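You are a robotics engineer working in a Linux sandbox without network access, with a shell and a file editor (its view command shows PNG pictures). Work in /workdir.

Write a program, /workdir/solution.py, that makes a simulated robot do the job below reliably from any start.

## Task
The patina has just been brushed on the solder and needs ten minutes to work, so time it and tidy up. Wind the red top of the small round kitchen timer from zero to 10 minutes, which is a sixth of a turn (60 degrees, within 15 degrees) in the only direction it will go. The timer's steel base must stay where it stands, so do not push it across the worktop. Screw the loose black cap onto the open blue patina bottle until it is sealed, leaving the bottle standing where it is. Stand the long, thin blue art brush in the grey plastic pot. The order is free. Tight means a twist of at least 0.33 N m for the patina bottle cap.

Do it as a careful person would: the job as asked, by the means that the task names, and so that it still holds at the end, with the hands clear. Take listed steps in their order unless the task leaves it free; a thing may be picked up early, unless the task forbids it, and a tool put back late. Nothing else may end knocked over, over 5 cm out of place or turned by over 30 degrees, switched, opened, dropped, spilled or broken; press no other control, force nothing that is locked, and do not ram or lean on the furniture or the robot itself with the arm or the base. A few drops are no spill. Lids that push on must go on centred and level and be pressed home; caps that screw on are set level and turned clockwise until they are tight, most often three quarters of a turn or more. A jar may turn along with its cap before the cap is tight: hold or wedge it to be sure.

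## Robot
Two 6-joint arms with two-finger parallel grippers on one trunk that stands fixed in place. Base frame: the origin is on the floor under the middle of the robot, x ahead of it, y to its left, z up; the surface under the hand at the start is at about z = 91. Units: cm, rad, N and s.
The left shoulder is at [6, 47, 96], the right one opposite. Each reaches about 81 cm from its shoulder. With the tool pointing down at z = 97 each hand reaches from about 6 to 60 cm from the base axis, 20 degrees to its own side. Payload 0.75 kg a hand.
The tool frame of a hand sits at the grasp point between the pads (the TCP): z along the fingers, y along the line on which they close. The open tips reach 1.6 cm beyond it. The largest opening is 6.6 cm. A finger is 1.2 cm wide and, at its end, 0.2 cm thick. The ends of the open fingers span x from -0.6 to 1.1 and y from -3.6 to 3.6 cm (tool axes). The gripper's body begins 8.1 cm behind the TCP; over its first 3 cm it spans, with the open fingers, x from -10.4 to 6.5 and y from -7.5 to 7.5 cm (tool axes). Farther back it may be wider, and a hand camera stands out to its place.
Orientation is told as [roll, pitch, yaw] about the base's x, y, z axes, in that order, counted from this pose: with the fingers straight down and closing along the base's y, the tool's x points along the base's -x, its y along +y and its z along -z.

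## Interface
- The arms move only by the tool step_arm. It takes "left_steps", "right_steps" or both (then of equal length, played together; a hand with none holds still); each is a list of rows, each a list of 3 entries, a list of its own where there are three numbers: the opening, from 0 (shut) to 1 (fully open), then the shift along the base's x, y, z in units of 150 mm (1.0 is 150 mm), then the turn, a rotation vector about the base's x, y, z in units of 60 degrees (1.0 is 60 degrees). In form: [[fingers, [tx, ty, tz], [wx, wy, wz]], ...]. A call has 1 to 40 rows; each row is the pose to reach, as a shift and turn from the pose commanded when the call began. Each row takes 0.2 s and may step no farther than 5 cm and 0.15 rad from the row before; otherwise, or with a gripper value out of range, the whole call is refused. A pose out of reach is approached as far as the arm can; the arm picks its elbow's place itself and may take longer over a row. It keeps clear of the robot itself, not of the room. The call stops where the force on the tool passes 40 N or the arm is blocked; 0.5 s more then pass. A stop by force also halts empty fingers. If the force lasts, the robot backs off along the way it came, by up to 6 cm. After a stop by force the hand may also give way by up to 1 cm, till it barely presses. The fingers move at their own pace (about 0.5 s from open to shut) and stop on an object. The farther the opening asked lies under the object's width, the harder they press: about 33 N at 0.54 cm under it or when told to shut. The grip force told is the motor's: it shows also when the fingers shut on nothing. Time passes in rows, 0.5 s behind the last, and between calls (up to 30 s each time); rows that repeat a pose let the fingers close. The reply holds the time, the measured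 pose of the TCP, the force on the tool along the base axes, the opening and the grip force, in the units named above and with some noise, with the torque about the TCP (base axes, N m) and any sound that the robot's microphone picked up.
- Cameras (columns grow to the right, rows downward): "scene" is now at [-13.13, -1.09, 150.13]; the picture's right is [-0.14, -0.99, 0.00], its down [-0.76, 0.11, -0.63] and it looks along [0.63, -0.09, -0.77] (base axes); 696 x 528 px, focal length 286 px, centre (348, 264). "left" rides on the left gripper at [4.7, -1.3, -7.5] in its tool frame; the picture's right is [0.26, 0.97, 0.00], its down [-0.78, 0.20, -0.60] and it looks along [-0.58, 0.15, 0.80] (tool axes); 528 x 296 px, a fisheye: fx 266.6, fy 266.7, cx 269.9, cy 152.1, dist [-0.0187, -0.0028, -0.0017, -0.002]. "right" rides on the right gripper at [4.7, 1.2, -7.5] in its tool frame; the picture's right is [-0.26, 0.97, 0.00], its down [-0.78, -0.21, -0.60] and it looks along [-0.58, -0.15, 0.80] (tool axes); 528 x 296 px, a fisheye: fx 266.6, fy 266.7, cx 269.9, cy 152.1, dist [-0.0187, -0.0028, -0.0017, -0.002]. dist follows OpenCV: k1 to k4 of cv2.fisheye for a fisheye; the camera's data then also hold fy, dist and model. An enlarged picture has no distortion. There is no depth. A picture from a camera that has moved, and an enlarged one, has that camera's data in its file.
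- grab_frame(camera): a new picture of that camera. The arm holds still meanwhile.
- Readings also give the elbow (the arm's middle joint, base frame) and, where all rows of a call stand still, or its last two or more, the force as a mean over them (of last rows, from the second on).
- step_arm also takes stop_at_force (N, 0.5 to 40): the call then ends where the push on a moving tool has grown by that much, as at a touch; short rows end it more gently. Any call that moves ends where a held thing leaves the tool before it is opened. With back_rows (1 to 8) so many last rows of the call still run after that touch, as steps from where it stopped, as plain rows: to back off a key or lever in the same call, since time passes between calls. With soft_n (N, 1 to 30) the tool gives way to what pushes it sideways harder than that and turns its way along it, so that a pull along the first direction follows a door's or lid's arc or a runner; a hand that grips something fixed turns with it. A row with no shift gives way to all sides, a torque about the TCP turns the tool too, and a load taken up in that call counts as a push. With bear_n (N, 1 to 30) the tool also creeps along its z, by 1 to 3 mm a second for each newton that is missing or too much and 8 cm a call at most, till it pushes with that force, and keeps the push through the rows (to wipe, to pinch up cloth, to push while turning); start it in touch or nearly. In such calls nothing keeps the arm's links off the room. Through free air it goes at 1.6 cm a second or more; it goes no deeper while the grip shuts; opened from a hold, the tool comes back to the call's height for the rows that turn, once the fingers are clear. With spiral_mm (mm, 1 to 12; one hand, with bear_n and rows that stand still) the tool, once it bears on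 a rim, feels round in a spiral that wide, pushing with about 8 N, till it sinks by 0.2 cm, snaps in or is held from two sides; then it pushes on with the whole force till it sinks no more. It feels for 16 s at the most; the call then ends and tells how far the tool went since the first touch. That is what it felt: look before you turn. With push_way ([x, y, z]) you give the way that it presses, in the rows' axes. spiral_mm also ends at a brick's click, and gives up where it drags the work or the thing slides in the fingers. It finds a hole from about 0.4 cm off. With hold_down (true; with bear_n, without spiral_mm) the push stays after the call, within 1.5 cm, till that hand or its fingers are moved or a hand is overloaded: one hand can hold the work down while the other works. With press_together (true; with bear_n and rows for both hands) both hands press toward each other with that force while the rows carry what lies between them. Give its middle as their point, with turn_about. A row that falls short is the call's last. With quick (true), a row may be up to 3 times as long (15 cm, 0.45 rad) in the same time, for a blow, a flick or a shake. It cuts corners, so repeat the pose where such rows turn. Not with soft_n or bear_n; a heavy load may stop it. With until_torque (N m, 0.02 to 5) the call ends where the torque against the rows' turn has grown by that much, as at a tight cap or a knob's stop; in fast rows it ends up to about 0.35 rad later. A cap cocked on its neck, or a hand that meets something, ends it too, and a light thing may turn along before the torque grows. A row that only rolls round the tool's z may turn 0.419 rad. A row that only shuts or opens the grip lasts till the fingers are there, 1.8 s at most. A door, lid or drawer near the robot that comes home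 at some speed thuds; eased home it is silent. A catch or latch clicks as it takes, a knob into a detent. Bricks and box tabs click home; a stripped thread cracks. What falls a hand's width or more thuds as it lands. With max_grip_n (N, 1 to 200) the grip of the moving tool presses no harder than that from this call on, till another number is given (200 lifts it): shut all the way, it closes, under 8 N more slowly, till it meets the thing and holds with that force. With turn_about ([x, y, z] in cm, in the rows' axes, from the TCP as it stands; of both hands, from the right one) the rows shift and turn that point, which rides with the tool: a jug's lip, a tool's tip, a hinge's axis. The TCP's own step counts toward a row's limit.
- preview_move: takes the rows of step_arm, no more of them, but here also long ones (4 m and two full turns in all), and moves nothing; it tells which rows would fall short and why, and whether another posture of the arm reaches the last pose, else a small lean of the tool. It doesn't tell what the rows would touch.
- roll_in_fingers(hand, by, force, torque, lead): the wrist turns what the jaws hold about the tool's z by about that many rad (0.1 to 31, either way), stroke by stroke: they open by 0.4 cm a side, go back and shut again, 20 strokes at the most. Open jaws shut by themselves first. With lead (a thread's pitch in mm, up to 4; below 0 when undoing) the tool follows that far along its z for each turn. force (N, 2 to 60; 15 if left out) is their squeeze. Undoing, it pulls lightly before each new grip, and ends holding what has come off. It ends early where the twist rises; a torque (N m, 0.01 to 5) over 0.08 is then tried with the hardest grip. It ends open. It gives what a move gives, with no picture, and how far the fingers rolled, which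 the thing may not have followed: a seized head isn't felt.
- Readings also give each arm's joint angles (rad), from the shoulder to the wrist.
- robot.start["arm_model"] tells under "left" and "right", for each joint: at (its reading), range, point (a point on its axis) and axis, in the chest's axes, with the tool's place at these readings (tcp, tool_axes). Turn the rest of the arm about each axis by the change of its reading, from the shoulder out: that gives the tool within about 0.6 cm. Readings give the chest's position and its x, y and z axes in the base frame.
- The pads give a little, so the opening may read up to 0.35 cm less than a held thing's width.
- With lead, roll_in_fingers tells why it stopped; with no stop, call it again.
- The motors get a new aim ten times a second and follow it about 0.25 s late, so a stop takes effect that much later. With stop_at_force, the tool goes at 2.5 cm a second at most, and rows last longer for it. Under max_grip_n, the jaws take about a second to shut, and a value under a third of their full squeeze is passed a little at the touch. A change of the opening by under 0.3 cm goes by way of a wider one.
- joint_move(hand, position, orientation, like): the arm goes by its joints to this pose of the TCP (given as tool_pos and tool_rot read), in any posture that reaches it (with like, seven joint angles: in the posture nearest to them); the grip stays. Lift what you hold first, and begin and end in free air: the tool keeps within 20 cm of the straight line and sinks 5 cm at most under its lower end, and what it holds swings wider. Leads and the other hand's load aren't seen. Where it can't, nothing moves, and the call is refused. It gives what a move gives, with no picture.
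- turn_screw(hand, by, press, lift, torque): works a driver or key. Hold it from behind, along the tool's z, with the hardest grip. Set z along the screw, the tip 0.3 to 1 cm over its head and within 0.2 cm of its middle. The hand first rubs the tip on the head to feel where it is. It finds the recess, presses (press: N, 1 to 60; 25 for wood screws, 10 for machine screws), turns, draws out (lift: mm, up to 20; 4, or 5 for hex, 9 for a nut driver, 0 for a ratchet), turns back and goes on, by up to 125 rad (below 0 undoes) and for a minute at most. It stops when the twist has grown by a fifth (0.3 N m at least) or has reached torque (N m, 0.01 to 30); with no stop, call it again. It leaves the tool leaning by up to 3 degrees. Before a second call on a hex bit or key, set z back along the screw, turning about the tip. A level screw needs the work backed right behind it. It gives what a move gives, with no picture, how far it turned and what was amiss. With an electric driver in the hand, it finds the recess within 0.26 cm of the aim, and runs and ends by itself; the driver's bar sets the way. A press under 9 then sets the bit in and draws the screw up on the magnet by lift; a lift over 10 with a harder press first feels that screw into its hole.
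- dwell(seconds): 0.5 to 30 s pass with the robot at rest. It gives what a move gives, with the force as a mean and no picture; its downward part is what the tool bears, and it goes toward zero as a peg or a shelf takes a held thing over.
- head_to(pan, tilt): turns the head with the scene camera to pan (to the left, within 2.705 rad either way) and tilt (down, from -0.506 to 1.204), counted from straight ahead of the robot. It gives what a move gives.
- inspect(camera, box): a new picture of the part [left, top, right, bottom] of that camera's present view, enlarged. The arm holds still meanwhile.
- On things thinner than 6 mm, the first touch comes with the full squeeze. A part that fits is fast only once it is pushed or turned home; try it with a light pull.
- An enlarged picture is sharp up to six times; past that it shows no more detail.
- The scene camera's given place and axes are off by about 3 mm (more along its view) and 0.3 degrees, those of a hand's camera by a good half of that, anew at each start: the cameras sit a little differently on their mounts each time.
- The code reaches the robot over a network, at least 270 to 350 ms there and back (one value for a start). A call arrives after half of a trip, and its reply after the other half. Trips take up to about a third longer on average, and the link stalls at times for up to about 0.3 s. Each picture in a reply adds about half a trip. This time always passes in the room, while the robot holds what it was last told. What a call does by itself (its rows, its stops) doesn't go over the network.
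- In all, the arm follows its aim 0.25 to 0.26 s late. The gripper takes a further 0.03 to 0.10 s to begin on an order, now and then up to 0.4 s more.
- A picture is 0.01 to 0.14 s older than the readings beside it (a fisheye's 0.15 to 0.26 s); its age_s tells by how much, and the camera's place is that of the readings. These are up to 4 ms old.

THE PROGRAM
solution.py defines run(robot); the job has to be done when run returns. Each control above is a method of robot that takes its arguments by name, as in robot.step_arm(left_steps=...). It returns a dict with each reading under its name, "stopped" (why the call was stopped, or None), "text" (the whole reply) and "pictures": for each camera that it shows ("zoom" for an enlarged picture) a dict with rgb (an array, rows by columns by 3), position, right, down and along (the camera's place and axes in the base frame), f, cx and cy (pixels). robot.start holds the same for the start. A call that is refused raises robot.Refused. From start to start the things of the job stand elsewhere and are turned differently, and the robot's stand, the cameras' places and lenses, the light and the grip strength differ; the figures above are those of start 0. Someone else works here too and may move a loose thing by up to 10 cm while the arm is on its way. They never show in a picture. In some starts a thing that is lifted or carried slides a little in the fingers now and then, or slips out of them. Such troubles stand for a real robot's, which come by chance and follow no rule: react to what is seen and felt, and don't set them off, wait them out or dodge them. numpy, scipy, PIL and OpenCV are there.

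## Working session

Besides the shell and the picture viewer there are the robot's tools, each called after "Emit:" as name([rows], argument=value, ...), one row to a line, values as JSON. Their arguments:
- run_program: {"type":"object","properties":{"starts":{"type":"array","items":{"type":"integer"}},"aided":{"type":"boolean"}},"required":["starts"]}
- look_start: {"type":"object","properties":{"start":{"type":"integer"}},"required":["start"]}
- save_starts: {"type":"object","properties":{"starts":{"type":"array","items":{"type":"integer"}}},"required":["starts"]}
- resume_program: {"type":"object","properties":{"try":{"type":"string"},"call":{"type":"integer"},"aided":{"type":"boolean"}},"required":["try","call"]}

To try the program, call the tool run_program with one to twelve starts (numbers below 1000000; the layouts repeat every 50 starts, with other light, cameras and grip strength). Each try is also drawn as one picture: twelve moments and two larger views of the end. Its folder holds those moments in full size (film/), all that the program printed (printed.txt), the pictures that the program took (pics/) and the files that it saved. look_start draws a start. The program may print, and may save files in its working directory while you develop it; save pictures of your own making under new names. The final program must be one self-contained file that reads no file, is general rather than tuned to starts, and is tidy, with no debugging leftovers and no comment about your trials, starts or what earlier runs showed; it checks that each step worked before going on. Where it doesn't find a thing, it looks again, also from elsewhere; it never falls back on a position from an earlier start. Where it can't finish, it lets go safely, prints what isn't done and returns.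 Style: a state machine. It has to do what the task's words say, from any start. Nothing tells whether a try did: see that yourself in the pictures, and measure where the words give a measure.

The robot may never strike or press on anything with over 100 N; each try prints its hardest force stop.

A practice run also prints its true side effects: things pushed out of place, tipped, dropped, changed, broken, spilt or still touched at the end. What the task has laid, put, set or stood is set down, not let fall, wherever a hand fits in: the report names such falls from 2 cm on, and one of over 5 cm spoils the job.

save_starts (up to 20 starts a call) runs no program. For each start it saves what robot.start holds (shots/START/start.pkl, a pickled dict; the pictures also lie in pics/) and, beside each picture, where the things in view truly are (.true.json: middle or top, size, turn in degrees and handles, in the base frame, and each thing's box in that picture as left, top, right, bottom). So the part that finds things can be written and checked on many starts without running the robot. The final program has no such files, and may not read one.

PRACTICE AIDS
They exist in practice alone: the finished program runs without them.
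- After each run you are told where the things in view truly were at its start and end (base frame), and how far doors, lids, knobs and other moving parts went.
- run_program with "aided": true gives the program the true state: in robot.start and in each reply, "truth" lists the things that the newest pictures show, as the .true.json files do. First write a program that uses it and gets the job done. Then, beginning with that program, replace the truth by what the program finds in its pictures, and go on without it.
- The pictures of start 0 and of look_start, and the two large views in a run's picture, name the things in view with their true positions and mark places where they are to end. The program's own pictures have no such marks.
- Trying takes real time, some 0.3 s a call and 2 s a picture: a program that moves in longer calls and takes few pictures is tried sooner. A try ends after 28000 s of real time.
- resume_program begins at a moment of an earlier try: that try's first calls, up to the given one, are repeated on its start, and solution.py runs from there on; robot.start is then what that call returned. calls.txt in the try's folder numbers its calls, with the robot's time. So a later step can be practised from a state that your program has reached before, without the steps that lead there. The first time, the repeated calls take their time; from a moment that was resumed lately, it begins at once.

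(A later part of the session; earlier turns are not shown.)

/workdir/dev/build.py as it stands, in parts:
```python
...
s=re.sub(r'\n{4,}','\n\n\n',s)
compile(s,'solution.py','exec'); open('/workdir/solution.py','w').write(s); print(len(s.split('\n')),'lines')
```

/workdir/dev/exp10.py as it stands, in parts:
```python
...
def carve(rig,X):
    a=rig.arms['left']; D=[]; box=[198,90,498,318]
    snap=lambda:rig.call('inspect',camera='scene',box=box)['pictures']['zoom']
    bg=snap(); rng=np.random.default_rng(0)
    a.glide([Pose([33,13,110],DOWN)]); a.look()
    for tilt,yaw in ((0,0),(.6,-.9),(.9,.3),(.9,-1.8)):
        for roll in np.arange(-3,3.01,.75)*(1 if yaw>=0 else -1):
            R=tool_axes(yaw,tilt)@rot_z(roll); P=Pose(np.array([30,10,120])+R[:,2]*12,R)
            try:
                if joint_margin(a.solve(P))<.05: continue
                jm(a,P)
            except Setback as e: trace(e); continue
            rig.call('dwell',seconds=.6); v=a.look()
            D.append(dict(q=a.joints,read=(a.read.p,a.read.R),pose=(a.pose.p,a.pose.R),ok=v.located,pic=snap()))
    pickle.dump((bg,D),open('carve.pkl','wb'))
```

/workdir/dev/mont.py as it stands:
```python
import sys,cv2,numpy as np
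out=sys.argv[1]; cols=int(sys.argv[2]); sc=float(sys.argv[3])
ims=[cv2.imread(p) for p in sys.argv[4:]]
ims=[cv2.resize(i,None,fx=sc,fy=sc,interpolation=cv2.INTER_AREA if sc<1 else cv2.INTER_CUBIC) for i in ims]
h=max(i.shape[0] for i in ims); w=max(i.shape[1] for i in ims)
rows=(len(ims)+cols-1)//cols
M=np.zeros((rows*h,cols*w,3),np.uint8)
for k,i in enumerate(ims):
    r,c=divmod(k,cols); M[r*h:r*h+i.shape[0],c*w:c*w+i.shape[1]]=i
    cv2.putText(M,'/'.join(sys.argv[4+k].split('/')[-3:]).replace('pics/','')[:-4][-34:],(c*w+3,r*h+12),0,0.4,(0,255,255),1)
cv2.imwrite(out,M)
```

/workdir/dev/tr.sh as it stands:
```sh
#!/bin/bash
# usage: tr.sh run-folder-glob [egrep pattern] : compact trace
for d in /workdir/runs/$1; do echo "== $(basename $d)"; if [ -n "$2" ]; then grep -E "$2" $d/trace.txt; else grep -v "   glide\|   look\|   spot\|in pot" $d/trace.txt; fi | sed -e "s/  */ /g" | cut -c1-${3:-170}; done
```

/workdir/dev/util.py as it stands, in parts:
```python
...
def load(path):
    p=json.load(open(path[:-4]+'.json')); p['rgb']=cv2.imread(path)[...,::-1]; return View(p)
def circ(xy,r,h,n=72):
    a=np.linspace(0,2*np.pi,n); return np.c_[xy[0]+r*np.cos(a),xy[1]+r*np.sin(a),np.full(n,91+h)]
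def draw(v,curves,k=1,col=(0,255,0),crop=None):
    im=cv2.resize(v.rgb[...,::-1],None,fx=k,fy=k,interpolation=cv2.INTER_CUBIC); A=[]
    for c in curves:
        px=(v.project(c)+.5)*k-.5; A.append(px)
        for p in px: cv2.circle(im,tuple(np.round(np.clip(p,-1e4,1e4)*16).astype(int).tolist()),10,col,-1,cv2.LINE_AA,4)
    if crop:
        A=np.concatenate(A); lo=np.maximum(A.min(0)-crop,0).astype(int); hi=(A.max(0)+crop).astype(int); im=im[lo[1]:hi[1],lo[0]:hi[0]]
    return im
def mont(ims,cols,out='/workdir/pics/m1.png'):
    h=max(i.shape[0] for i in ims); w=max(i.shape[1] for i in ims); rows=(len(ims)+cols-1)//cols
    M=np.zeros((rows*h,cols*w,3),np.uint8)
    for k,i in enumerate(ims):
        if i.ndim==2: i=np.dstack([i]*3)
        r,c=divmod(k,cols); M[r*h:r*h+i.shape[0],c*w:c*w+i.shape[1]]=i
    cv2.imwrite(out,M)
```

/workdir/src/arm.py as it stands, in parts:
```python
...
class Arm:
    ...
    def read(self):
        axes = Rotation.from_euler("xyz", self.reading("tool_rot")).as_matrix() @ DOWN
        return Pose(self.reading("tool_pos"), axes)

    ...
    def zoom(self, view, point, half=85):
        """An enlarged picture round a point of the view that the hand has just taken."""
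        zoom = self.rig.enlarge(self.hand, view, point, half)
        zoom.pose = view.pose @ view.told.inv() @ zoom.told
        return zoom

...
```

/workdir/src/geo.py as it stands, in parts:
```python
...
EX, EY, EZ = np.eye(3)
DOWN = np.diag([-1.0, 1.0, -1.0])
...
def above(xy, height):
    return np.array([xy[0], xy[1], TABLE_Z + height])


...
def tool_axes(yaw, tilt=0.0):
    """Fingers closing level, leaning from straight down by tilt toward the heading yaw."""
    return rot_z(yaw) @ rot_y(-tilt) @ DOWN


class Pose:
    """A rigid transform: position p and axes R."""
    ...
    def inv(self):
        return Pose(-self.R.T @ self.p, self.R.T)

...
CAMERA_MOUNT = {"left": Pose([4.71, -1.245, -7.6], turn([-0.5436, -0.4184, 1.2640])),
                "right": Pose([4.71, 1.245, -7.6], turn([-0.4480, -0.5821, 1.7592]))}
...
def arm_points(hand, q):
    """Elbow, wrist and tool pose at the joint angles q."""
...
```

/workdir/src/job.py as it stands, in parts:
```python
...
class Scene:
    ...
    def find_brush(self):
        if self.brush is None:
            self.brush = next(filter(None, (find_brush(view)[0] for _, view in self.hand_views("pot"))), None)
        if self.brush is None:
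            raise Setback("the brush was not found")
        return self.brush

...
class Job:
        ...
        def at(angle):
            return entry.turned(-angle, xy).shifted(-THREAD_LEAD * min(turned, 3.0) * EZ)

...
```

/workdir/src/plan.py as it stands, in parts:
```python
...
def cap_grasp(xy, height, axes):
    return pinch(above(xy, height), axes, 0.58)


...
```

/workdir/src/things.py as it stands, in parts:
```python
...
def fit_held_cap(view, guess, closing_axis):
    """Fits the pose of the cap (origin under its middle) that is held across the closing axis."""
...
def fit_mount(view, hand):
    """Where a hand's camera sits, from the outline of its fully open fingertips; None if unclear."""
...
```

```bash
cd /workdir && bash dev/tr.sh 020_start13 "over|plan|SETB|!|capped|sight bo|lowered 0.00|squeeze|held" | awk '{k=$3; if(k!=p||k!="held")print; p=k}' | cut -c1-140 | head -70
```

```text
== 020_start13
15 7 plan turn the cap right 1.68 [0.83 0.37 0.95 0 1.41 0] tilt 0.42 {cost:1.68 tilt:0.42 back:0.90 onward:0.90}
15 7 plan pick up the cap right 0.00 [0.63 -0.21 2.15 0 0.78 0] tilt 0.42 {cost:0.00}
26 32 squeeze cap 2.94 26.50
29 34 held [0.08 -0.04 1.5] [24.13 23.27] 0.82 2.94
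29 34 plan set the cap on right 1.69 [0.84 0.34 0.98 -0.04 1.36 -0.01] tilt 0.42 {cost:1.69 tilt:0.42 back:1.00 onward:1.00}
36 43 sight bottle [0.08 -0.01] 0.60
37 43 held [0.06 -0.05 1.47] [24.13 23.27] 0.77 2.94
44 56 over [0.01 -0.06 16.11] ((bottle [44.2 -6.2 98.4 -170 0]) (cap [44 -6.4 107.4 -78 0]))
45 60 lowered 0.00 [0.16 0.07 15.27] [12.2 13.7 14.9] ((bottle [44.2 -6.2 98.4 -170 0]) (cap [44.1 -6.3 106.6 -78 1]))
57 104 SETBACK SEAT_CAP the cap does not go over the neck
77 124 plan turn the cap right 1.68 [0.83 0.39 0.91 -0.04 1.38 -0] tilt 0.42 {cost:1.68 tilt:0.42 back:0.80 onward:0.80}
77 124 plan pick up the cap right 0.00 [0.66 -0.22 2.16 -0.04 0.74 0] tilt 0.42 {cost:0.00}
88 147 squeeze cap 2.94 26.50
91 150 held [0.14 -0.05 1.59] [24.08 23.22] 0.82 2.94
91 150 plan set the cap on right 1.68 [0.83 0.39 0.92 -0.04 1.38 -0] tilt 0.42 {cost:1.68 tilt:0.42 back:0.90 onward:0.80}
99 160 sight bottle [0.1 0.01] 0.59
100 160 held [0.17 -0.01 1.59] [24.08 23.5] 0.81 2.94
107 173 over [-0.12 -0.04 16.44] ((bottle [45.4 -6.3 98.4 -163 0]) (cap [45 -6.5 107.8 -80 0]))
108 177 lowered 0.00 [-0.04 -0.05 15.26] [-10.5 -12.7 -7.7] ((bottle [45.4 -6.3 98.4 -163 0]) (cap [45.1 -6.5 106.6 -80 1]))
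120 220 SETBACK SEAT_CAP the cap does not go over the neck
142 243 plan turn the cap right 1.79 [0.81 0.44 0.83 -0.04 1.42 -0] tilt 0.42 {cost:1.79 tilt:0.42 back:0.70 onward:0.70}
142 243 plan pick up the cap right 0.00 [0.67 -0.21 2.15 -0.04 0.75 0.01] tilt 0.42 {cost:0.00}
155 271 squeeze cap 2.95 25.20
158 273 held [0.11 -0.04 1.54] [24.13 23.27] 0.82 2.95
158 273 plan set the cap on right 1.75 [0.81 0.43 0.84 -0.04 1.41 -0] tilt 0.42 {cost:1.75 tilt:0.42 back:0.70 onward:0.70}
166 283 sight bottle [0.1 -0] 0.60
167 283 held [0.11 -0.03 1.52] [24.13 23.27] 0.81 2.95
172 293 over [0.06 0.01 16.06] ((bottle [46.9 -6.4 98.4 -132 0]) (cap [46.8 -6.6 107.4 -81 0]))
173 296 lowered 0.00 [-0.07 -0.16 15.26] [-1.2 -2.4 0.7] ((bottle [46.9 -6.4 98.4 -132 0]) (cap [46.6 -6.7 106.6 -82 1]))
185 339 SETBACK SEAT_CAP the cap does not go over the neck
206 361 plan turn the cap right 2.08 [0.79 0.48 0.76 -0.04 1.44 -0] tilt 0.42 {cost:2.08 tilt:0.42 back:0.60 onward:0.60}
206 361 plan pick up the cap right 0.00 [0.67 -0.22 2.15 -0.04 0.75 0.01] tilt 0.42 {cost:0.00}
219 388 squeeze cap 2.92 25.90
222 390 held [0.1 -0.04 1.54] [23.86 23.86] 0.81 2.92
222 390 plan set the cap on right 2.07 [0.79 0.48 0.76 -0.04 1.45 -0.01] tilt 0.42 {cost:2.07 tilt:0.42 back:0.60 onward:0.60}
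230 401 sight bottle [0.1 -0.02] 0.61
231 401 held [0.08 -0.05 1.55] [23.86 23.29] 0.77 2.92
236 411 over [-0.02 0.01 16.08] ((bottle [48.1 -6.6 98.4 -100 0]) (cap [47.9 -6.8 107.3 -83 0]))
237 414 lowered 0.00 [-0.05 -0.01 15.33] [-13.4 -14.7 -11.2] ((bottle [48.1 -6.6 98.4 -100 0]) (cap [47.8 -6.8 106.6 -83 1]))
249 458 SETBACK SEAT_CAP the cap does not go over the neck
271 481 plan turn the cap right 2.16 [0.77 0.34 1.03 -0.04 1.19 -0] tilt 0.54 {cost:2.16 tilt:0.54 back:0.80 onward:0.80}
271 481 plan pick up the cap right 0.00 [0.68 -0.29 2.27 -0.05 0.58 0.01] tilt 0.54 {cost:0.00}
283 507 squeeze cap 2.93 25.80
286 509 held [0.12 -0.04 1.68] [31.08 29.65] 0.83 2.93
286 509 plan set the cap on right 2.17 [0.76 0.34 1.04 -0.04 1.19 -0.01] tilt 0.54 {cost:2.17 tilt:0.54 back:0.80 onward:0.80}
294 520 sight bottle [0.12 -0.05] 0.55
295 520 held [0.16 -0.04 1.65] [31.08 30.51] 0.69 2.93
301 531 over [0.01 -0.01 16.18] ((bottle [49.5 -7.3 98.4 -74 0]) (cap [49.2 -7.6 107.4 -85 0]))
302 534 lowered 0.00 [0.07 0.04 15.33] [6.8 7.1 6.5] ((bottle [49.5 -7.3 98.4 -74 0]) (cap [49.2 -7.6 106.6 -85 1]))
316 566 squeeze cap 2.97 26.00
329 590 squeeze cap 2.96 25.50
336 600 capped? [48.2 -7.04] 0.43 0.91
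340 607 plan hold the bottle left 2.10 [1.06 0.48 1.6 1.07 -0.6 -0.78] tilt 1.40 {cost:2.10}
349 617 capped? [48.19 -7.04] 0.42 0.89
353 628 squeeze bottle 5.03 5.50
354 629 squeeze bottle 4.97 25.20
355 629 capped? [48.19 -7.18] 0.39 0.83
355 629 plan turn the cap right 3.35 [0.67 0.25 1.23 0.24 1.03 -0.47] tilt 0.66 {cost:3.35 tilt:0.66 back:0.70 onward:0.20}
363 637 sight bottle [-0.02 -0.01] 0.58
367 644 sight bottle [-0.04 -0.04] 0.66
369 648 squeeze cap 2.96 26.30
376 661 squeeze cap 2.97 26.20
386 680 squeeze cap 2.95 25.70
396 698 squeeze cap 2.94 25.80
408 718 squeeze cap 2.91 25.60
424 744 squeeze cap 2.89 25.70
426 748 ! step_arm (stopped in row 5 (right hand): the held thing left the tool; the commanded pose is now the measured one)
426 748 SETBACK TIGHTEN_CAP stopped in row 5 (right hand): the held thing left the tool; the commanded pose is now the measured one
446 767 plan pick up the brush left 0.63 [0.13 0.69 0.81 0.04 1.4 0.2] tilt 0.20 {cost:0.63 distance:13.50}
```

```bash
cd /workdir && ls runs/020_start13/pics | head -60 | tr '\n' ' '; sed -n 20,46p runs/020_start13/calls.txt | tr '\n' ';'
```

```text
000_left.json 000_left.png 000_right.json 000_right.png 000_scene.json 000_scene.png 006_scene.json 006_scene.png 007_zoom.json 007_zoom.png 008_zoom.json 008_zoom.png 009_zoom.json 009_zoom.png 010_zoom.json 010_zoom.png 011_zoom.json 011_zoom.png 012_zoom.json 012_zoom.png 013_zoom.json 013_zoom.png 014_zoom.json 014_zoom.png 016_zoom.json 016_zoom.png 017_zoom.json 017_zoom.png 022_right.json 022_right.png 023_scene.json 023_scene.png 025_right.json 025_right.png 028_right.json 028_right.png 033_right.json 033_right.png 034_zoom.json 034_zoom.png 038_right.json 038_right.png 039_scene.json 039_scene.png 041_right.json 041_right.png 042_zoom.json 042_zoom.png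 043_zoom.json 043_zoom.png 046_right.json 046_right.png 047_zoom.json 047_zoom.png 087_scene.json 087_scene.png 088_zoom.json 088_zoom.png 089_zoom.json 089_zoom.png 20 20.6 s grab_frame;21 23.7 s step_arm;22 24.0 s grab_frame;23 26.6 s step_arm;24 26.9 s grab_frame;25 30.0 s step_arm;26 31.5 s step_arm;27 33.5 s step_arm;28 33.9 s grab_frame;29 34.7 s inspect;30 38.0 s step_arm;31 40.3 s joint_move;32 40.7 s grab_frame;33 41.5 s grab_frame;34 43.1 s step_arm;35 43.5 s grab_frame;36 44.3 s inspect;37 44.9 s inspect;38 47.3 s step_arm;39 47.7 s grab_frame;40 48.5 s inspect;41 50.6 s step_arm;42 52.7 s step_arm;43 54.6 s step_arm;44 56.5 s step_arm;45 59.7 s step_arm;46 65.0 s step_arm;
```

```bash
cd /workdir && python3 dev/mont.py pics/m1.png 2 1 runs/020_start13/pics/{034_zoom,042_zoom,046_right,047_zoom}.png
```

```text
(no output)
```

View /workdir/pics/m1.png

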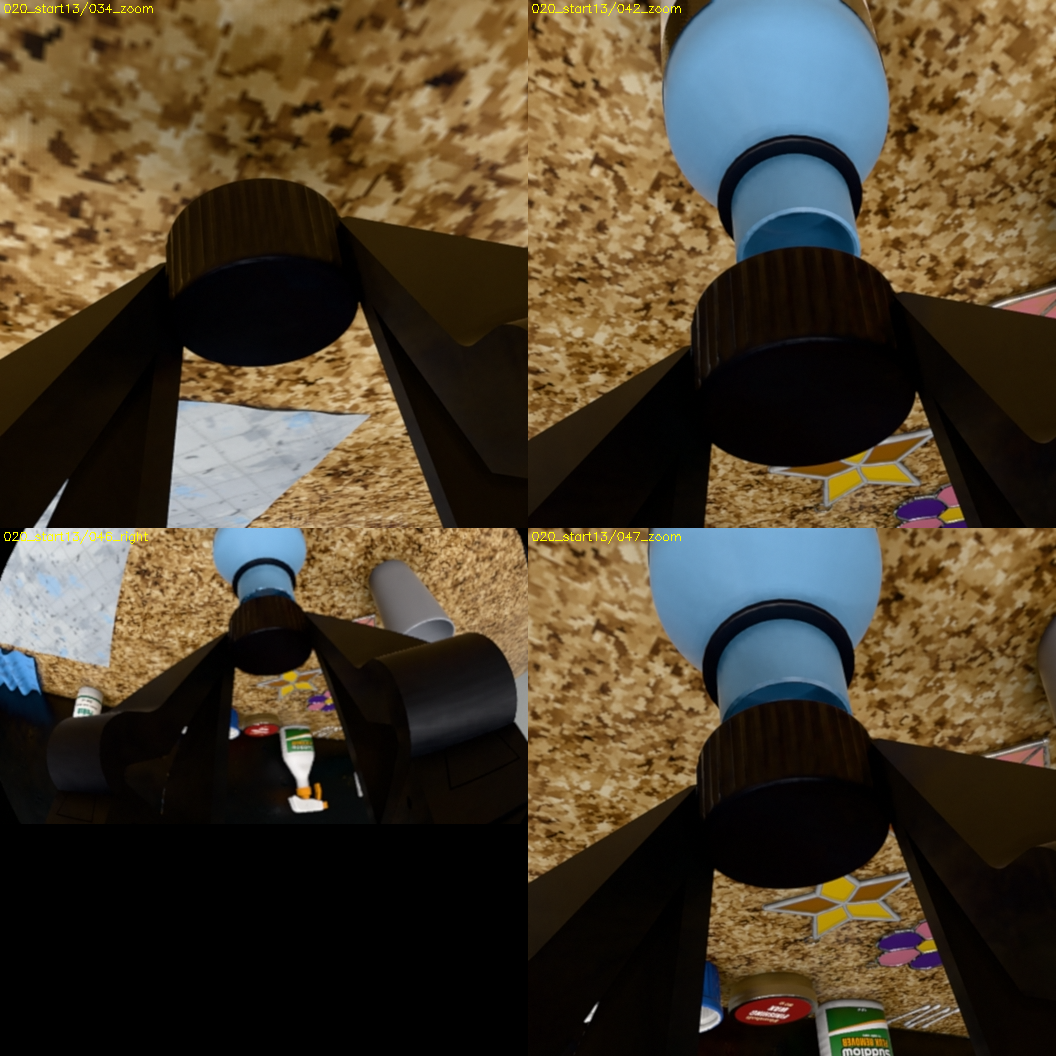

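```bash
cd /workdir && cat > dev/t_cap.py <<'E'
from util import *
from plan import *
def zoomview(run,nf,nz):
    d=f'/workdir/runs/{run}/pics/'
    m=fit_mount(load(d+'000_right.png'),'right'); v=load(d+f'{nf:03d}_right.png'); z=load(d+f'{nz:03d}_zoom.png')
    z.pose=m@v.told.inv()@z.told
    return z,m
if __name__=='__main__':
  ims=[]
  for run,tilt in (('020_start13',.42),('020_start5',.54),('020_start0',.3),('018_start1',0)):
    ps=sorted(glob.glob(f'/workdir/runs/{run}/pics/*.png')); n=[int(os.path.basename(p)[:3]) for p,q in zip(ps,ps[1:]) if 'right' in p and 'zoom' in q][0]
    z,m=zoomview(run,n,n+1)
    g=cap_grasp((0,0),.8,tool_axes(0,tilt)).inv()@Pose(above((0,0),0),np.eye(3))
    f,seen=fit_held_cap(z,g,EY); print(run,m.p-CAMERA_MOUNT['right'].p,g(.8*EZ),f(.8*EZ),seen)
    z.rgb=np.clip((z.rgb/255.)**.45*300,0,255).astype(np.uint8)
    c=lambda r,h:f(circ((0,0),r,h-91,60))
    ims.append(draw(z,[c(1.52,1.57),c(1.55,.03)],k=2,crop=40))
  mont(ims,2)
E
python3 dev/t_cap.py
```

```text
020_start13 [ 0.04 -0.05 -0.04] [ 0.30  0.00  1.21] [ 0.09 -0.04  1.50] 0.8172043010752689
020_start5 [ 0.03 -0.10  0.06] [ 0.30  0.00  1.25] [ 0.08 -0.00  1.47] 0.8297872340425532
020_start0 [-0.11  0.02 -0.05] [ 0.30  0.00  1.16] [ 0.03 -0.02  1.24] 0.8064516129032258
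018_start1 [-0.11 -0.07  0.02] [ 0.30  0.00  1.02] [ 0.36 -0.00  1.28] 0.9032258064516129
```

View /workdir/pics/m1.png

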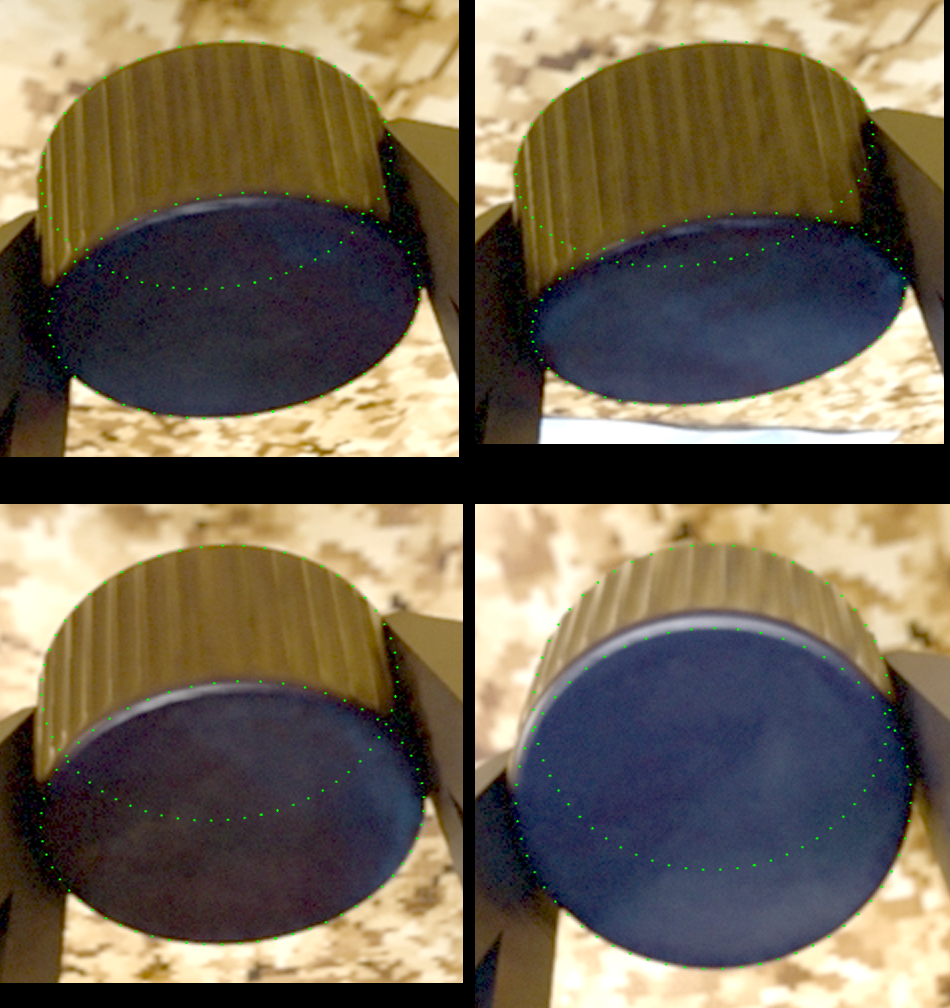

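```bash
cd /workdir && cat > solution.py <<'E'
import sys; sys.path.insert(0,'/workdir/src')
from arm import *
np.set_printoptions(precision=2,suppress=True)
def run(robot):
    r=robot.dwell(seconds=0.5)
    q0=np.delete(r['left_joint angles'],2); print(q0,r['left_tool_pos'])
    def go(q,tag):
        aim=arm_points('left',np.array(q,float))[2]
        try:
            r=robot.joint_move(hand='left',position=aim.p.tolist(),like=np.insert(q,2,0).tolist(),orientation=Rotation.from_matrix(aim.R@DOWN).as_euler('xyz').tolist())
            print(tag,'ok',np.array(q),aim.p,np.delete(r['left_joint angles'],2),r['t']); return True
        except robot.Refused as e: print(tag,'REF',np.array(q),aim.p,str(e)[:60]); return False
    end=np.array([0.91,0.33,1.62,0.02,-0.53,0])
    for share in (1,.9,.75,.6,.5,.4,.3,.2):
        if go(q0+share*(end-q0),share): go(q0,'back')
E
```

```text
(no output)
```

Emit:
resume_program(try="020_start5", call=148)

```text
start 5: the program ran to its end; ended at 283 s after 17 calls; force stops 0; side effects: none; picture: runs/021_start5/film.png
truly, at the start (base frame, cm): timer dial middle [27.6, 5.9, 95.8], turned to 0.0 degrees (shut 0.0, open 355.0); patina bottle middle [49.5, -6.8, 98.4], turned -45.0 degrees; patina brush middle [63.0, 38.5, 91.5], turned -2.0 degrees; brush pot top [41.8, 21.0, 91.4], turned -50.0 degrees; kitchen timer middle [27.6, 5.9, 92.7], turned 25.0 degrees; brush pot middle [41.8, 21.0, 96.0], turned -50.0 degrees; patina bottle cap middle [37.0, -25.0, 91.8], turned -90.0 degrees; heart suncatcher middle [54.3, 17.0, 91.2], turned -82.0 degrees; leaf suncatcher middle [56.9, 28.5, 91.2], turned -96.0 degrees; supply unit drawer middle [46.4, 13.0, 78.8], slid to 0.0 (shut 0.0, open 47.5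)
truly, at the end (base frame, cm): timer dial middle [27.6, 5.9, 95.8], turned to 0.0 degrees (shut 0.0, open 355.0); patina bottle middle [49.2, -8.5, 98.4], turned -59.0 degrees; patina brush middle [63.0, 38.5, 91.5], turned -2.0 degrees; brush pot top [41.8, 21.0, 91.4], turned -50.0 degrees; kitchen timer middle [27.6, 5.9, 92.7], turned 25.0 degrees; brush pot middle [41.8, 21.0, 96.0], turned -50.0 degrees; heart suncatcher middle [54.3, 17.0, 91.2], turned -82.0 degrees; patina bottle cap middle [49.2, -8.5, 105.5], turned 129.0 degrees; leaf suncatcher middle [56.9, 28.5, 91.2], turned -96.0 degrees; supply unit drawer middle [46.4, 13.0, 78.8], slid to 0.0 (shut 0.0, open 47.5); star suncatcher middle [69.7, 17.3, 91.2], turned -76.0 degrees; flower suncatcher middle [72.1, 29.8, 91.2], turned -110.0 degrees
truly, parts that move: timer dial turns from 0 (shut) to 355 (open) degrees: 0 at the start, 0 to 0 on the way, 0 at the end; supply unit drawer slides from 0 (shut) to 475 (open) mm: 0 at the start, 0 to 0 on the way, 0 at the end; towel unit drawer slides from 0 (shut) to 475 (open) mm: 0 at the start, 0 to 0 on the way, 0 at the end; mixer tap spout turns from 0 (shut) to 60 (open) degrees: 0 at the start, 0 to 0 on the way, 0 at the end
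[ 0.83 -0.33  1.94 -0.01  0.69  0.03] [33.71, 16.99, 112.22]
1 ok [ 0.91  0.33  1.62  0.02 -0.53  0.  ] [ 44.81  -2.59 114.35] [ 0.91  0.33  1.64  0.02 -0.52 -0.  ] 255.9
back ok [ 0.83 -0.33  1.94 -0.01  0.69  0.03] [ 33.7   16.99 112.19] [ 0.83 -0.3   1.94 -0.01  0.68  0.04] 258.3
0.9 ok [ 0.9   0.26  1.65  0.02 -0.41  0.  ] [ 44.4   -1.34 114.55] [ 0.9   0.27  1.67  0.03 -0.4  -0.01] 260.6
back ok [ 0.83 -0.33  1.94 -0.01  0.69  0.03] [ 33.7   16.99 112.19] [ 0.83 -0.3   1.94 -0.    0.68  0.03] 262.8
0.75 ok [ 0.89  0.16  1.7   0.01 -0.23  0.01] [ 43.49   0.88 114.65] [ 0.89  0.17  1.71  0.01 -0.21  0.01] 265.0
back ok [ 0.83 -0.33  1.94 -0.01  0.69  0.03] [ 33.7   16.99 112.19] [ 0.83 -0.3   1.94 -0.    0.68  0.03] 267.1
0.6 ok [ 0.88  0.06  1.75  0.01 -0.04  0.01] [ 42.21   3.49 114.5 ] [ 0.87  0.07  1.76  0.05 -0.03 -0.03] 268.9
back ok [ 0.83 -0.33  1.94 -0.01  0.69  0.03] [ 33.7   16.99 112.19] [ 0.83 -0.3   1.93  0.    0.69  0.02] 270.8
0.5 ok [ 0.87 -0.    1.78  0.01  0.08  0.02] [ 41.16   5.43 114.29] [ 0.87  0.    1.79 -0.    0.09  0.02] 272.6
back ok [ 0.83 -0.33  1.94 -0.01  0.69  0.03] [ 33.7   16.99 112.19] [ 0.83 -0.3   1.93 -0.    0.68  0.03] 274.3
0.4 ok [ 0.86 -0.07  1.81  0.01  0.2   0.02] [ 39.96   7.51 114.  ] [ 0.86 -0.07  1.82 -0.01  0.21  0.04] 275.9
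back ok [ 0.83 -0.33  1.94 -0.01  0.69  0.03] [ 33.7   16.99 112.19] [ 0.83 -0.3   1.94 -0.    0.68  0.03] 277.5
0.3 ok [ 0.85 -0.13  1.84  0.    0.32  0.02] [ 38.61   9.72 113.63] [ 0.85 -0.13  1.85  0.01  0.34  0.01] 278.9
back ok [ 0.83 -0.33  1.94 -0.01  0.69  0.03] [ 33.7   16.99 112.19] [ 0.83 -0.3   1.94 -0.01  0.68  0.04] 280.4
0.2 ok [ 0.84 -0.2   1.87  0.    0.44  0.03] [ 37.11  12.04 113.2 ] [ 0.84 -0.2   1.89  0.    0.45  0.02] 281.8
back ok [ 0.83 -0.33  1.94 -0.01  0.69  0.03] [ 33.7   16.99 112.19] [ 0.83 -0.3   1.94 -0.01  0.68  0.03] 283.1
```

```bash
cd /workdir && grep -n -i "refus" runs/020_start5/calls.txt | head -3; ls runs/020_start5; sed -n 144,152p runs/020_start5/calls.txt; python3 - <<'E'
s=open('/workdir/solution.py').read()
s=s[:s.index("    end=np")]+'''    for q1 in (.22,.25,.27,.28,.29,.30,.31):
      for q2 in (1.61,):
        if go([0.91,q1,q2,0.02,-0.53,0],q1): go(q0,'back')
'''
s=s.replace("print(tag,'ok'","tag=='back' or print(tag,'ok'")
open('/workdir/solution.py','w').write(s)
E
```

```text
calls.txt
film
film.png
follow.pkl
pics
printed.txt
solution.py
trace.txt
144 246.0 s inspect
145 248.5 s joint_move
146 248.8 s grab_frame
147 251.6 s joint_move
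148 251.9 s grab_frame
149 254.7 s joint_move
150 256.4 s joint_move
151 256.8 s grab_frame
152 257.3 s inspect
```

Emit:
resume_program(try="020_start5", call=148)

```text
start 5: the program ran to its end; ended at 256 s after 8 calls; force stops 0; side effects: none; picture: runs/022_start5/film.png
truly, at the start (base frame, cm): timer dial middle [27.6, 5.9, 95.8], turned to 0.0 degrees (shut 0.0, open 355.0); patina bottle middle [49.5, -6.8, 98.4], turned -45.0 degrees; patina brush middle [63.0, 38.5, 91.5], turned -2.0 degrees; brush pot top [41.8, 21.0, 91.4], turned -50.0 degrees; kitchen timer middle [27.6, 5.9, 92.7], turned 25.0 degrees; brush pot middle [41.8, 21.0, 96.0], turned -50.0 degrees; patina bottle cap middle [37.0, -25.0, 91.8], turned -90.0 degrees; heart suncatcher middle [54.3, 17.0, 91.2], turned -82.0 degrees; leaf suncatcher middle [56.9, 28.5, 91.2], turned -96.0 degrees; supply unit drawer middle [46.4, 13.0, 78.8], slid to 0.0 (shut 0.0, open 47.5)
truly, at the end (base frame, cm): timer dial middle [27.6, 5.9, 95.8], turned to 0.0 degrees (shut 0.0, open 355.0); patina bottle middle [49.2, -8.5, 98.4], turned -59.0 degrees; patina brush middle [63.0, 38.5, 91.5], turned -2.0 degrees; brush pot top [41.8, 21.0, 91.4], turned -50.0 degrees; kitchen timer middle [27.6, 5.9, 92.7], turned 25.0 degrees; brush pot middle [41.8, 21.0, 96.0], turned -50.0 degrees; heart suncatcher middle [54.3, 17.0, 91.2], turned -82.0 degrees; patina bottle cap middle [49.2, -8.5, 105.5], turned 129.0 degrees; leaf suncatcher middle [56.9, 28.5, 91.2], turned -96.0 degrees; supply unit drawer middle [46.4, 13.0, 78.8], slid to 0.0 (shut 0.0, open 47.5); star suncatcher middle [69.7, 17.3, 91.2], turned -76.0 degrees; flower suncatcher middle [72.1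, 29.8, 91.2], turned -110.0 degrees
truly, parts that move: timer dial turns from 0 (shut) to 355 (open) degrees: 0 at the start, 0 to 0 on the way, 0 at the end; supply unit drawer slides from 0 (shut) to 475 (open) mm: 0 at the start, 0 to 0 on the way, 0 at the end
[ 0.83 -0.33  1.94 -0.01  0.69  0.03] [33.72, 17.0, 112.2]
0.22 REF [ 0.91  0.22  1.61  0.02 -0.53  0.  ] [ 43.35  -0.72 121.63] it found no way there; nothing moved
0.25 REF [ 0.91  0.25  1.61  0.02 -0.53  0.  ] [ 43.81  -1.3  119.8 ] it found no way there; nothing moved
0.27 REF [ 0.91  0.27  1.61  0.02 -0.53  0.  ] [ 44.09  -1.67 118.57] it found no way there; nothing moved
0.28 REF [ 0.91  0.28  1.61  0.02 -0.53  0.  ] [ 44.23  -1.85 117.95] it found no way there; nothing moved
0.29 REF [ 0.91  0.29  1.61  0.02 -0.53  0.  ] [ 44.36  -2.02 117.33] it found no way there; nothing moved
0.3 REF [ 0.91  0.3   1.61  0.02 -0.53  0.  ] [ 44.49  -2.18 116.7 ] it found no way there; nothing moved
0.31 REF [ 0.91  0.31  1.61  0.02 -0.53  0.  ] [ 44.62  -2.34 116.08] it found no way there; nothing moved
```

```bash
cd /workdir && grep -B3 -A3 "SETBACK STAND" runs/020_start7/trace.txt | grep -v cotton | cut -c1-150; python3 - <<'E'
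s=open('/workdir/solution.py').read()
s=s[:s.index("    for q1 in")]+'''    for q in ([.91,.22,1.61,.02,-.3,0],[.91,.22,1.61,.02,-.42,0],[.91,.22,1.61,.02,-.46,0],[.5,.22,1.61,.02,-.53,0],[.5,0.,1.4,0,-.3,0],[.91,.36,1.66,.02,-.66,0],[.5,0.,1.4,0,-.3,1.5],[.5,0.,2.1,0,-.7,0],[.5,0.,2.2,0,-.8,0]):
        if go(q,round(np.degrees(np.pi-q[1]-q[2]-q[4]))): go(q0,'back')
'''
open('/workdir/solution.py','w').write(s)
E
```

```text
181 159 STATE STAND_BRUSH
181 159 plan stand the brush in the pot left 0.04 [0.49 -0.84 2.3 -0.81 0.66 0.9] tilt 1.24 {cost:0.04}
182 163    glide left [-2 -2 -7 0 3 -1] [0 -1 0 0 0 0] [-0.14 0.05 0.28] F [7.8 -0.4 8.9]
183 164 SETBACK STAND_BRUSH joint_move was refused: it found no way there; nothing moved
183 164 STATE LET_GO
```

Emit:
resume_program(try="020_start5", call=148)

```text
start 5: the program ran to its end; ended at 269 s after 13 calls; force stops 0; side effects: none; picture: runs/023_start5/film.png
truly, at the start (base frame, cm): timer dial middle [27.6, 5.9, 95.8], turned to 0.0 degrees (shut 0.0, open 355.0); patina bottle middle [49.5, -6.8, 98.4], turned -45.0 degrees; patina brush middle [63.0, 38.5, 91.5], turned -2.0 degrees; brush pot top [41.8, 21.0, 91.4], turned -50.0 degrees; kitchen timer middle [27.6, 5.9, 92.7], turned 25.0 degrees; brush pot middle [41.8, 21.0, 96.0], turned -50.0 degrees; patina bottle cap middle [37.0, -25.0, 91.8], turned -90.0 degrees; heart suncatcher middle [54.3, 17.0, 91.2], turned -82.0 degrees; leaf suncatcher middle [56.9, 28.5, 91.2], turned -96.0 degrees; supply unit drawer middle [46.4, 13.0, 78.8], slid to 0.0 (shut 0.0, open 47.5)
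truly, at the end (base frame, cm): timer dial middle [27.6, 5.9, 95.8], turned to 0.0 degrees (shut 0.0, open 355.0); patina bottle middle [49.2, -8.5, 98.4], turned -59.0 degrees; patina brush middle [63.0, 38.5, 91.5], turned -2.0 degrees; brush pot top [41.8, 21.0, 91.4], turned -50.0 degrees; kitchen timer middle [27.6, 5.9, 92.7], turned 25.0 degrees; brush pot middle [41.8, 21.0, 96.0], turned -50.0 degrees; heart suncatcher middle [54.3, 17.0, 91.2], turned -82.0 degrees; patina bottle cap middle [49.2, -8.5, 105.5], turned 129.0 degrees; leaf suncatcher middle [56.9, 28.5, 91.2], turned -96.0 degrees; supply unit drawer middle [46.4, 13.0, 78.8], slid to 0.0 (shut 0.0, open 47.5); star suncatcher middle [69.7, 17.3, 91.2], turned -76.0 degrees; flower suncatcher middle [72.1, 29.8, 91.2], turned -110.0 degrees
truly, parts that move: timer dial turns from 0 (shut) to 355 (open) degrees: 0 at the start, 0 to 0 on the way, 0 at the end; supply unit drawer slides from 0 (shut) to 475 (open) mm: 0 at the start, 0 to 0 on the way, 0 at the end; towel unit drawer slides from 0 (shut) to 475 (open) mm: 0 at the start, 0 to 0 on the way, 0 at the end
[ 0.83 -0.33  1.94 -0.01  0.69  0.03] [33.72, 17.0, 112.2]
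92 ok [ 0.91  0.22  1.61  0.02 -0.3   0.  ] [ 43.72  -1.33 117.1 ] [ 0.91  0.22  1.62  0.02 -0.29  0.  ] 255.6
99 REF [ 0.91  0.22  1.61  0.02 -0.42  0.  ] [ 43.61  -1.11 119.48] it found no way there; nothing moved
102 REF [ 0.91  0.22  1.61  0.02 -0.46  0.  ] [ 43.53  -0.99 120.27] it found no way there; nothing moved
106 REF [ 0.5   0.22  1.61  0.02 -0.53  0.  ] [ 59.28  18.12 121.63] it found no way there; nothing moved
117 ok [ 0.5  0.   1.4  0.  -0.3  0. ] [ 52.79  21.44 140.16] [ 0.5   0.    1.42  0.01 -0.29 -0.01] 261.0
102 REF [ 0.91  0.36  1.66  0.02 -0.66  0.  ] [ 44.67  -2.35 113.13] it found no way there; nothing moved
117 ok [ 0.5  0.   1.4  0.  -0.3  1.5] [ 52.79  21.44 140.16] [ 0.5   0.    1.42 -0.02 -0.29  1.51] 265.6
100 REF [ 0.5  0.   2.1  0.  -0.7  0. ] [ 51.22  22.29 114.25] it found no way there; nothing moved
100 REF [ 0.5  0.   2.2  0.  -0.8  0. ] [ 49.78  23.08 111.74] it found no way there; nothing moved
```

```bash
cd /workdir && python3 - <<'E'
s=open('/workdir/solution.py').read()
s=s[:s.index("    for q in (")]+'''    rng=np.random.default_rng(0)
    for q in ([.91,.22,1.61,.02,0,0],[.5,0.,2.2,0,0,0],[.5,0.,2.2,0.6,0,-0.5],[.5,-.2,2.2,-0.9,0,2.0]):
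        out=[]
        for b in (-.2,-.3,-.4,-.5,-.6,-.7,-.8):
            q[4]=b; ok=go(q,'back'); out.append(int(ok))
            if ok: go(q0,'back') or out.append('X')
        out.append('|')
        for b in (-.2,-.3,-.4,-.5,-.6,-.7,-.8):
            q[4]=b; out.append(int(go(q,'back')))
        out.append(go(q0,'back')); print(q,out)
    e=np.array([0.49,-0.84,2.3,-0.81,0.66,0.9]); out=[]
    for sh in (1,.9,.8,.7,.8,.9,1): out.append(int(go(q0+sh*(e-q0),'back')))
    print(out)
'''
s=s.replace("except robot.Refused as e: print(","except robot.Refused as e: tag=='back' or print(")
open('/workdir/solution.py','w').write(s)
E
```

```text
(no output)
```

Emit:
resume_program(try="020_start5", call=148)

```text
start 5: the program ran to its end; ended at 422 s after 91 calls; force stops 0; side effects: brush pot tipped; brush pot was pushed out of place; picture: runs/024_start5/film.png
truly, at the start (base frame, cm): timer dial middle [27.6, 5.9, 95.8], turned to 0.0 degrees (shut 0.0, open 355.0); patina bottle middle [49.5, -6.8, 98.4], turned -45.0 degrees; patina brush middle [63.0, 38.5, 91.5], turned -2.0 degrees; brush pot top [41.8, 21.0, 91.4], turned -50.0 degrees; kitchen timer middle [27.6, 5.9, 92.7], turned 25.0 degrees; brush pot middle [41.8, 21.0, 96.0], turned -50.0 degrees; patina bottle cap middle [37.0, -25.0, 91.8], turned -90.0 degrees; heart suncatcher middle [54.3, 17.0, 91.2], turned -82.0 degrees; leaf suncatcher middle [56.9, 28.5, 91.2], turned -96.0 degrees; supply unit drawer middle [46.4, 13.0, 78.8], slid to 0.0 (shut 0.0, open 47.5)
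truly, at the end (base frame, cm): timer dial middle [27.6, 5.9, 95.8], turned to 0.0 degrees (shut 0.0, open 355.0); patina bottle middle [49.2, -8.5, 98.4], turned -59.0 degrees; patina brush middle [63.0, 38.5, 91.5], turned -2.0 degrees; brush pot top [53.3, 2.0, 93.9], turned -43.0 degrees; kitchen timer middle [27.6, 5.9, 92.7], turned 25.0 degrees; leaf suncatcher middle [56.9, 28.5, 91.2], turned -96.0 degrees; light box middle [64.5, 54.0, 92.1], turned 0.0 degrees; heart suncatcher middle [54.3, 17.0, 91.2], turned -82.0 degrees; top tool unit drawer middle [46.2, 63.0, 78.5], slid to 0.0 (shut 0.0, open 47.5)
truly, parts that move: timer dial turns from 0 (shut) to 355 (open) degrees: 0 at the start, 0 to 0 on the way, 0 at the end; supply unit drawer slides from 0 (shut) to 475 (open) mm: 0 at the start, 0 to 0 on the way, 0 at the end; towel unit drawer slides from 0 (shut) to 475 (open) mm: 0 at the start, 0 to 0 on the way, 0 at the end; light box power button slides from 0 (shut) to 2 (open) mm: -0 at the start, -0 to -0 on the way, -0 at the end; spray trigger turns from 0 (shut) to 20 (open) degrees: -0 at the start, -0 to -0 on the way, -0 at the end; top tool unit drawer slides from 0 (shut) to 475 (open) mm: 0 at the start, 0 to 0 on the way, 0 at the end
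[ 0.83 -0.33  1.94 -0.01  0.69  0.03] [33.72, 17.0, 112.2]
[0.91, 0.22, 1.61, 0.02, -0.8, 0] [1, 1, 1, 0, 0, 0, 0, '|', 1, 1, 1, 1, 1, 1, 1, True]
[0.5, 0.0, 2.2, 0, -0.8, 0] [1, 1, 1, 1, 1, 1, 0, '|', 1, 1, 1, 1, 1, 1, 1, True]
[0.5, 0.0, 2.2, 0.6, -0.8, -0.5] [1, 1, 1, 1, 1, 1, 1, '|', 1, 1, 1, 1, 1, 1, 1, True]
[0.5, -0.2, 2.2, -0.9, -0.8, 2.0] [1, 1, 1, 1, 1, 1, 1, '|', 1, 1, 1, 1, 1, 1, 1, True]
[1, 1, 1, 1, 1, 1, 1]
```

```bash
cd /workdir && python3 - <<'E'
import sys; sys.path.insert(0,'dev')
from util import *
ps=sorted(glob.glob('runs/020_start0/pics/*.png')); L=[i for i,p in enumerate(ps) if 'left' in p]
print([os.path.basename(ps[i]) for i in L])
k=[i for i in L if 'zoom' in ps[i+1]]; print([ps[i] for i in k])
i=k[1]; j=L.index(i)
sel=[ps[L[j-3]],ps[L[j-2]],ps[i],ps[i+1]]
ims=[cv2.imread(p) for p in sel]
for p in sorted(glob.glob('runs/020_start7/pics/*zoom.png'))[:5]:
    v=load(p); b,l=find_brush(v); print(p,b and b.at(11.25),l)
    if b and (b.tip[1]<0 or len(ims)<6 and l>15): ims.append(draw(v,[b.at(np.linspace(0,22.5,8))]))
ims=[cv2.resize(i,(528,int(i.shape[0]*528/i.shape[1])),interpolation=cv2.INTER_AREA) for i in ims]
mont(ims[:6],2)
E
```

```text
['000_left.png', '111_left.png', '113_left.png', '116_left.png', '119_left.png', '214_left.png', '217_left.png', '221_left.png', '230_left.png', '233_left.png', '258_left.png', '261_left.png', '263_left.png']
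['runs/020_start0/pics/119_left.png', 'runs/020_start0/pics/233_left.png', 'runs/020_start0/pics/263_left.png']
runs/020_start7/pics/007_zoom.png [ 70.22 -35.22  91.45] 6.028469098834827
runs/020_start7/pics/008_zoom.png None 0.0
runs/020_start7/pics/009_zoom.png None 0.0
runs/020_start7/pics/010_zoom.png None 0.0
runs/020_start7/pics/011_zoom.png None 0.0
```

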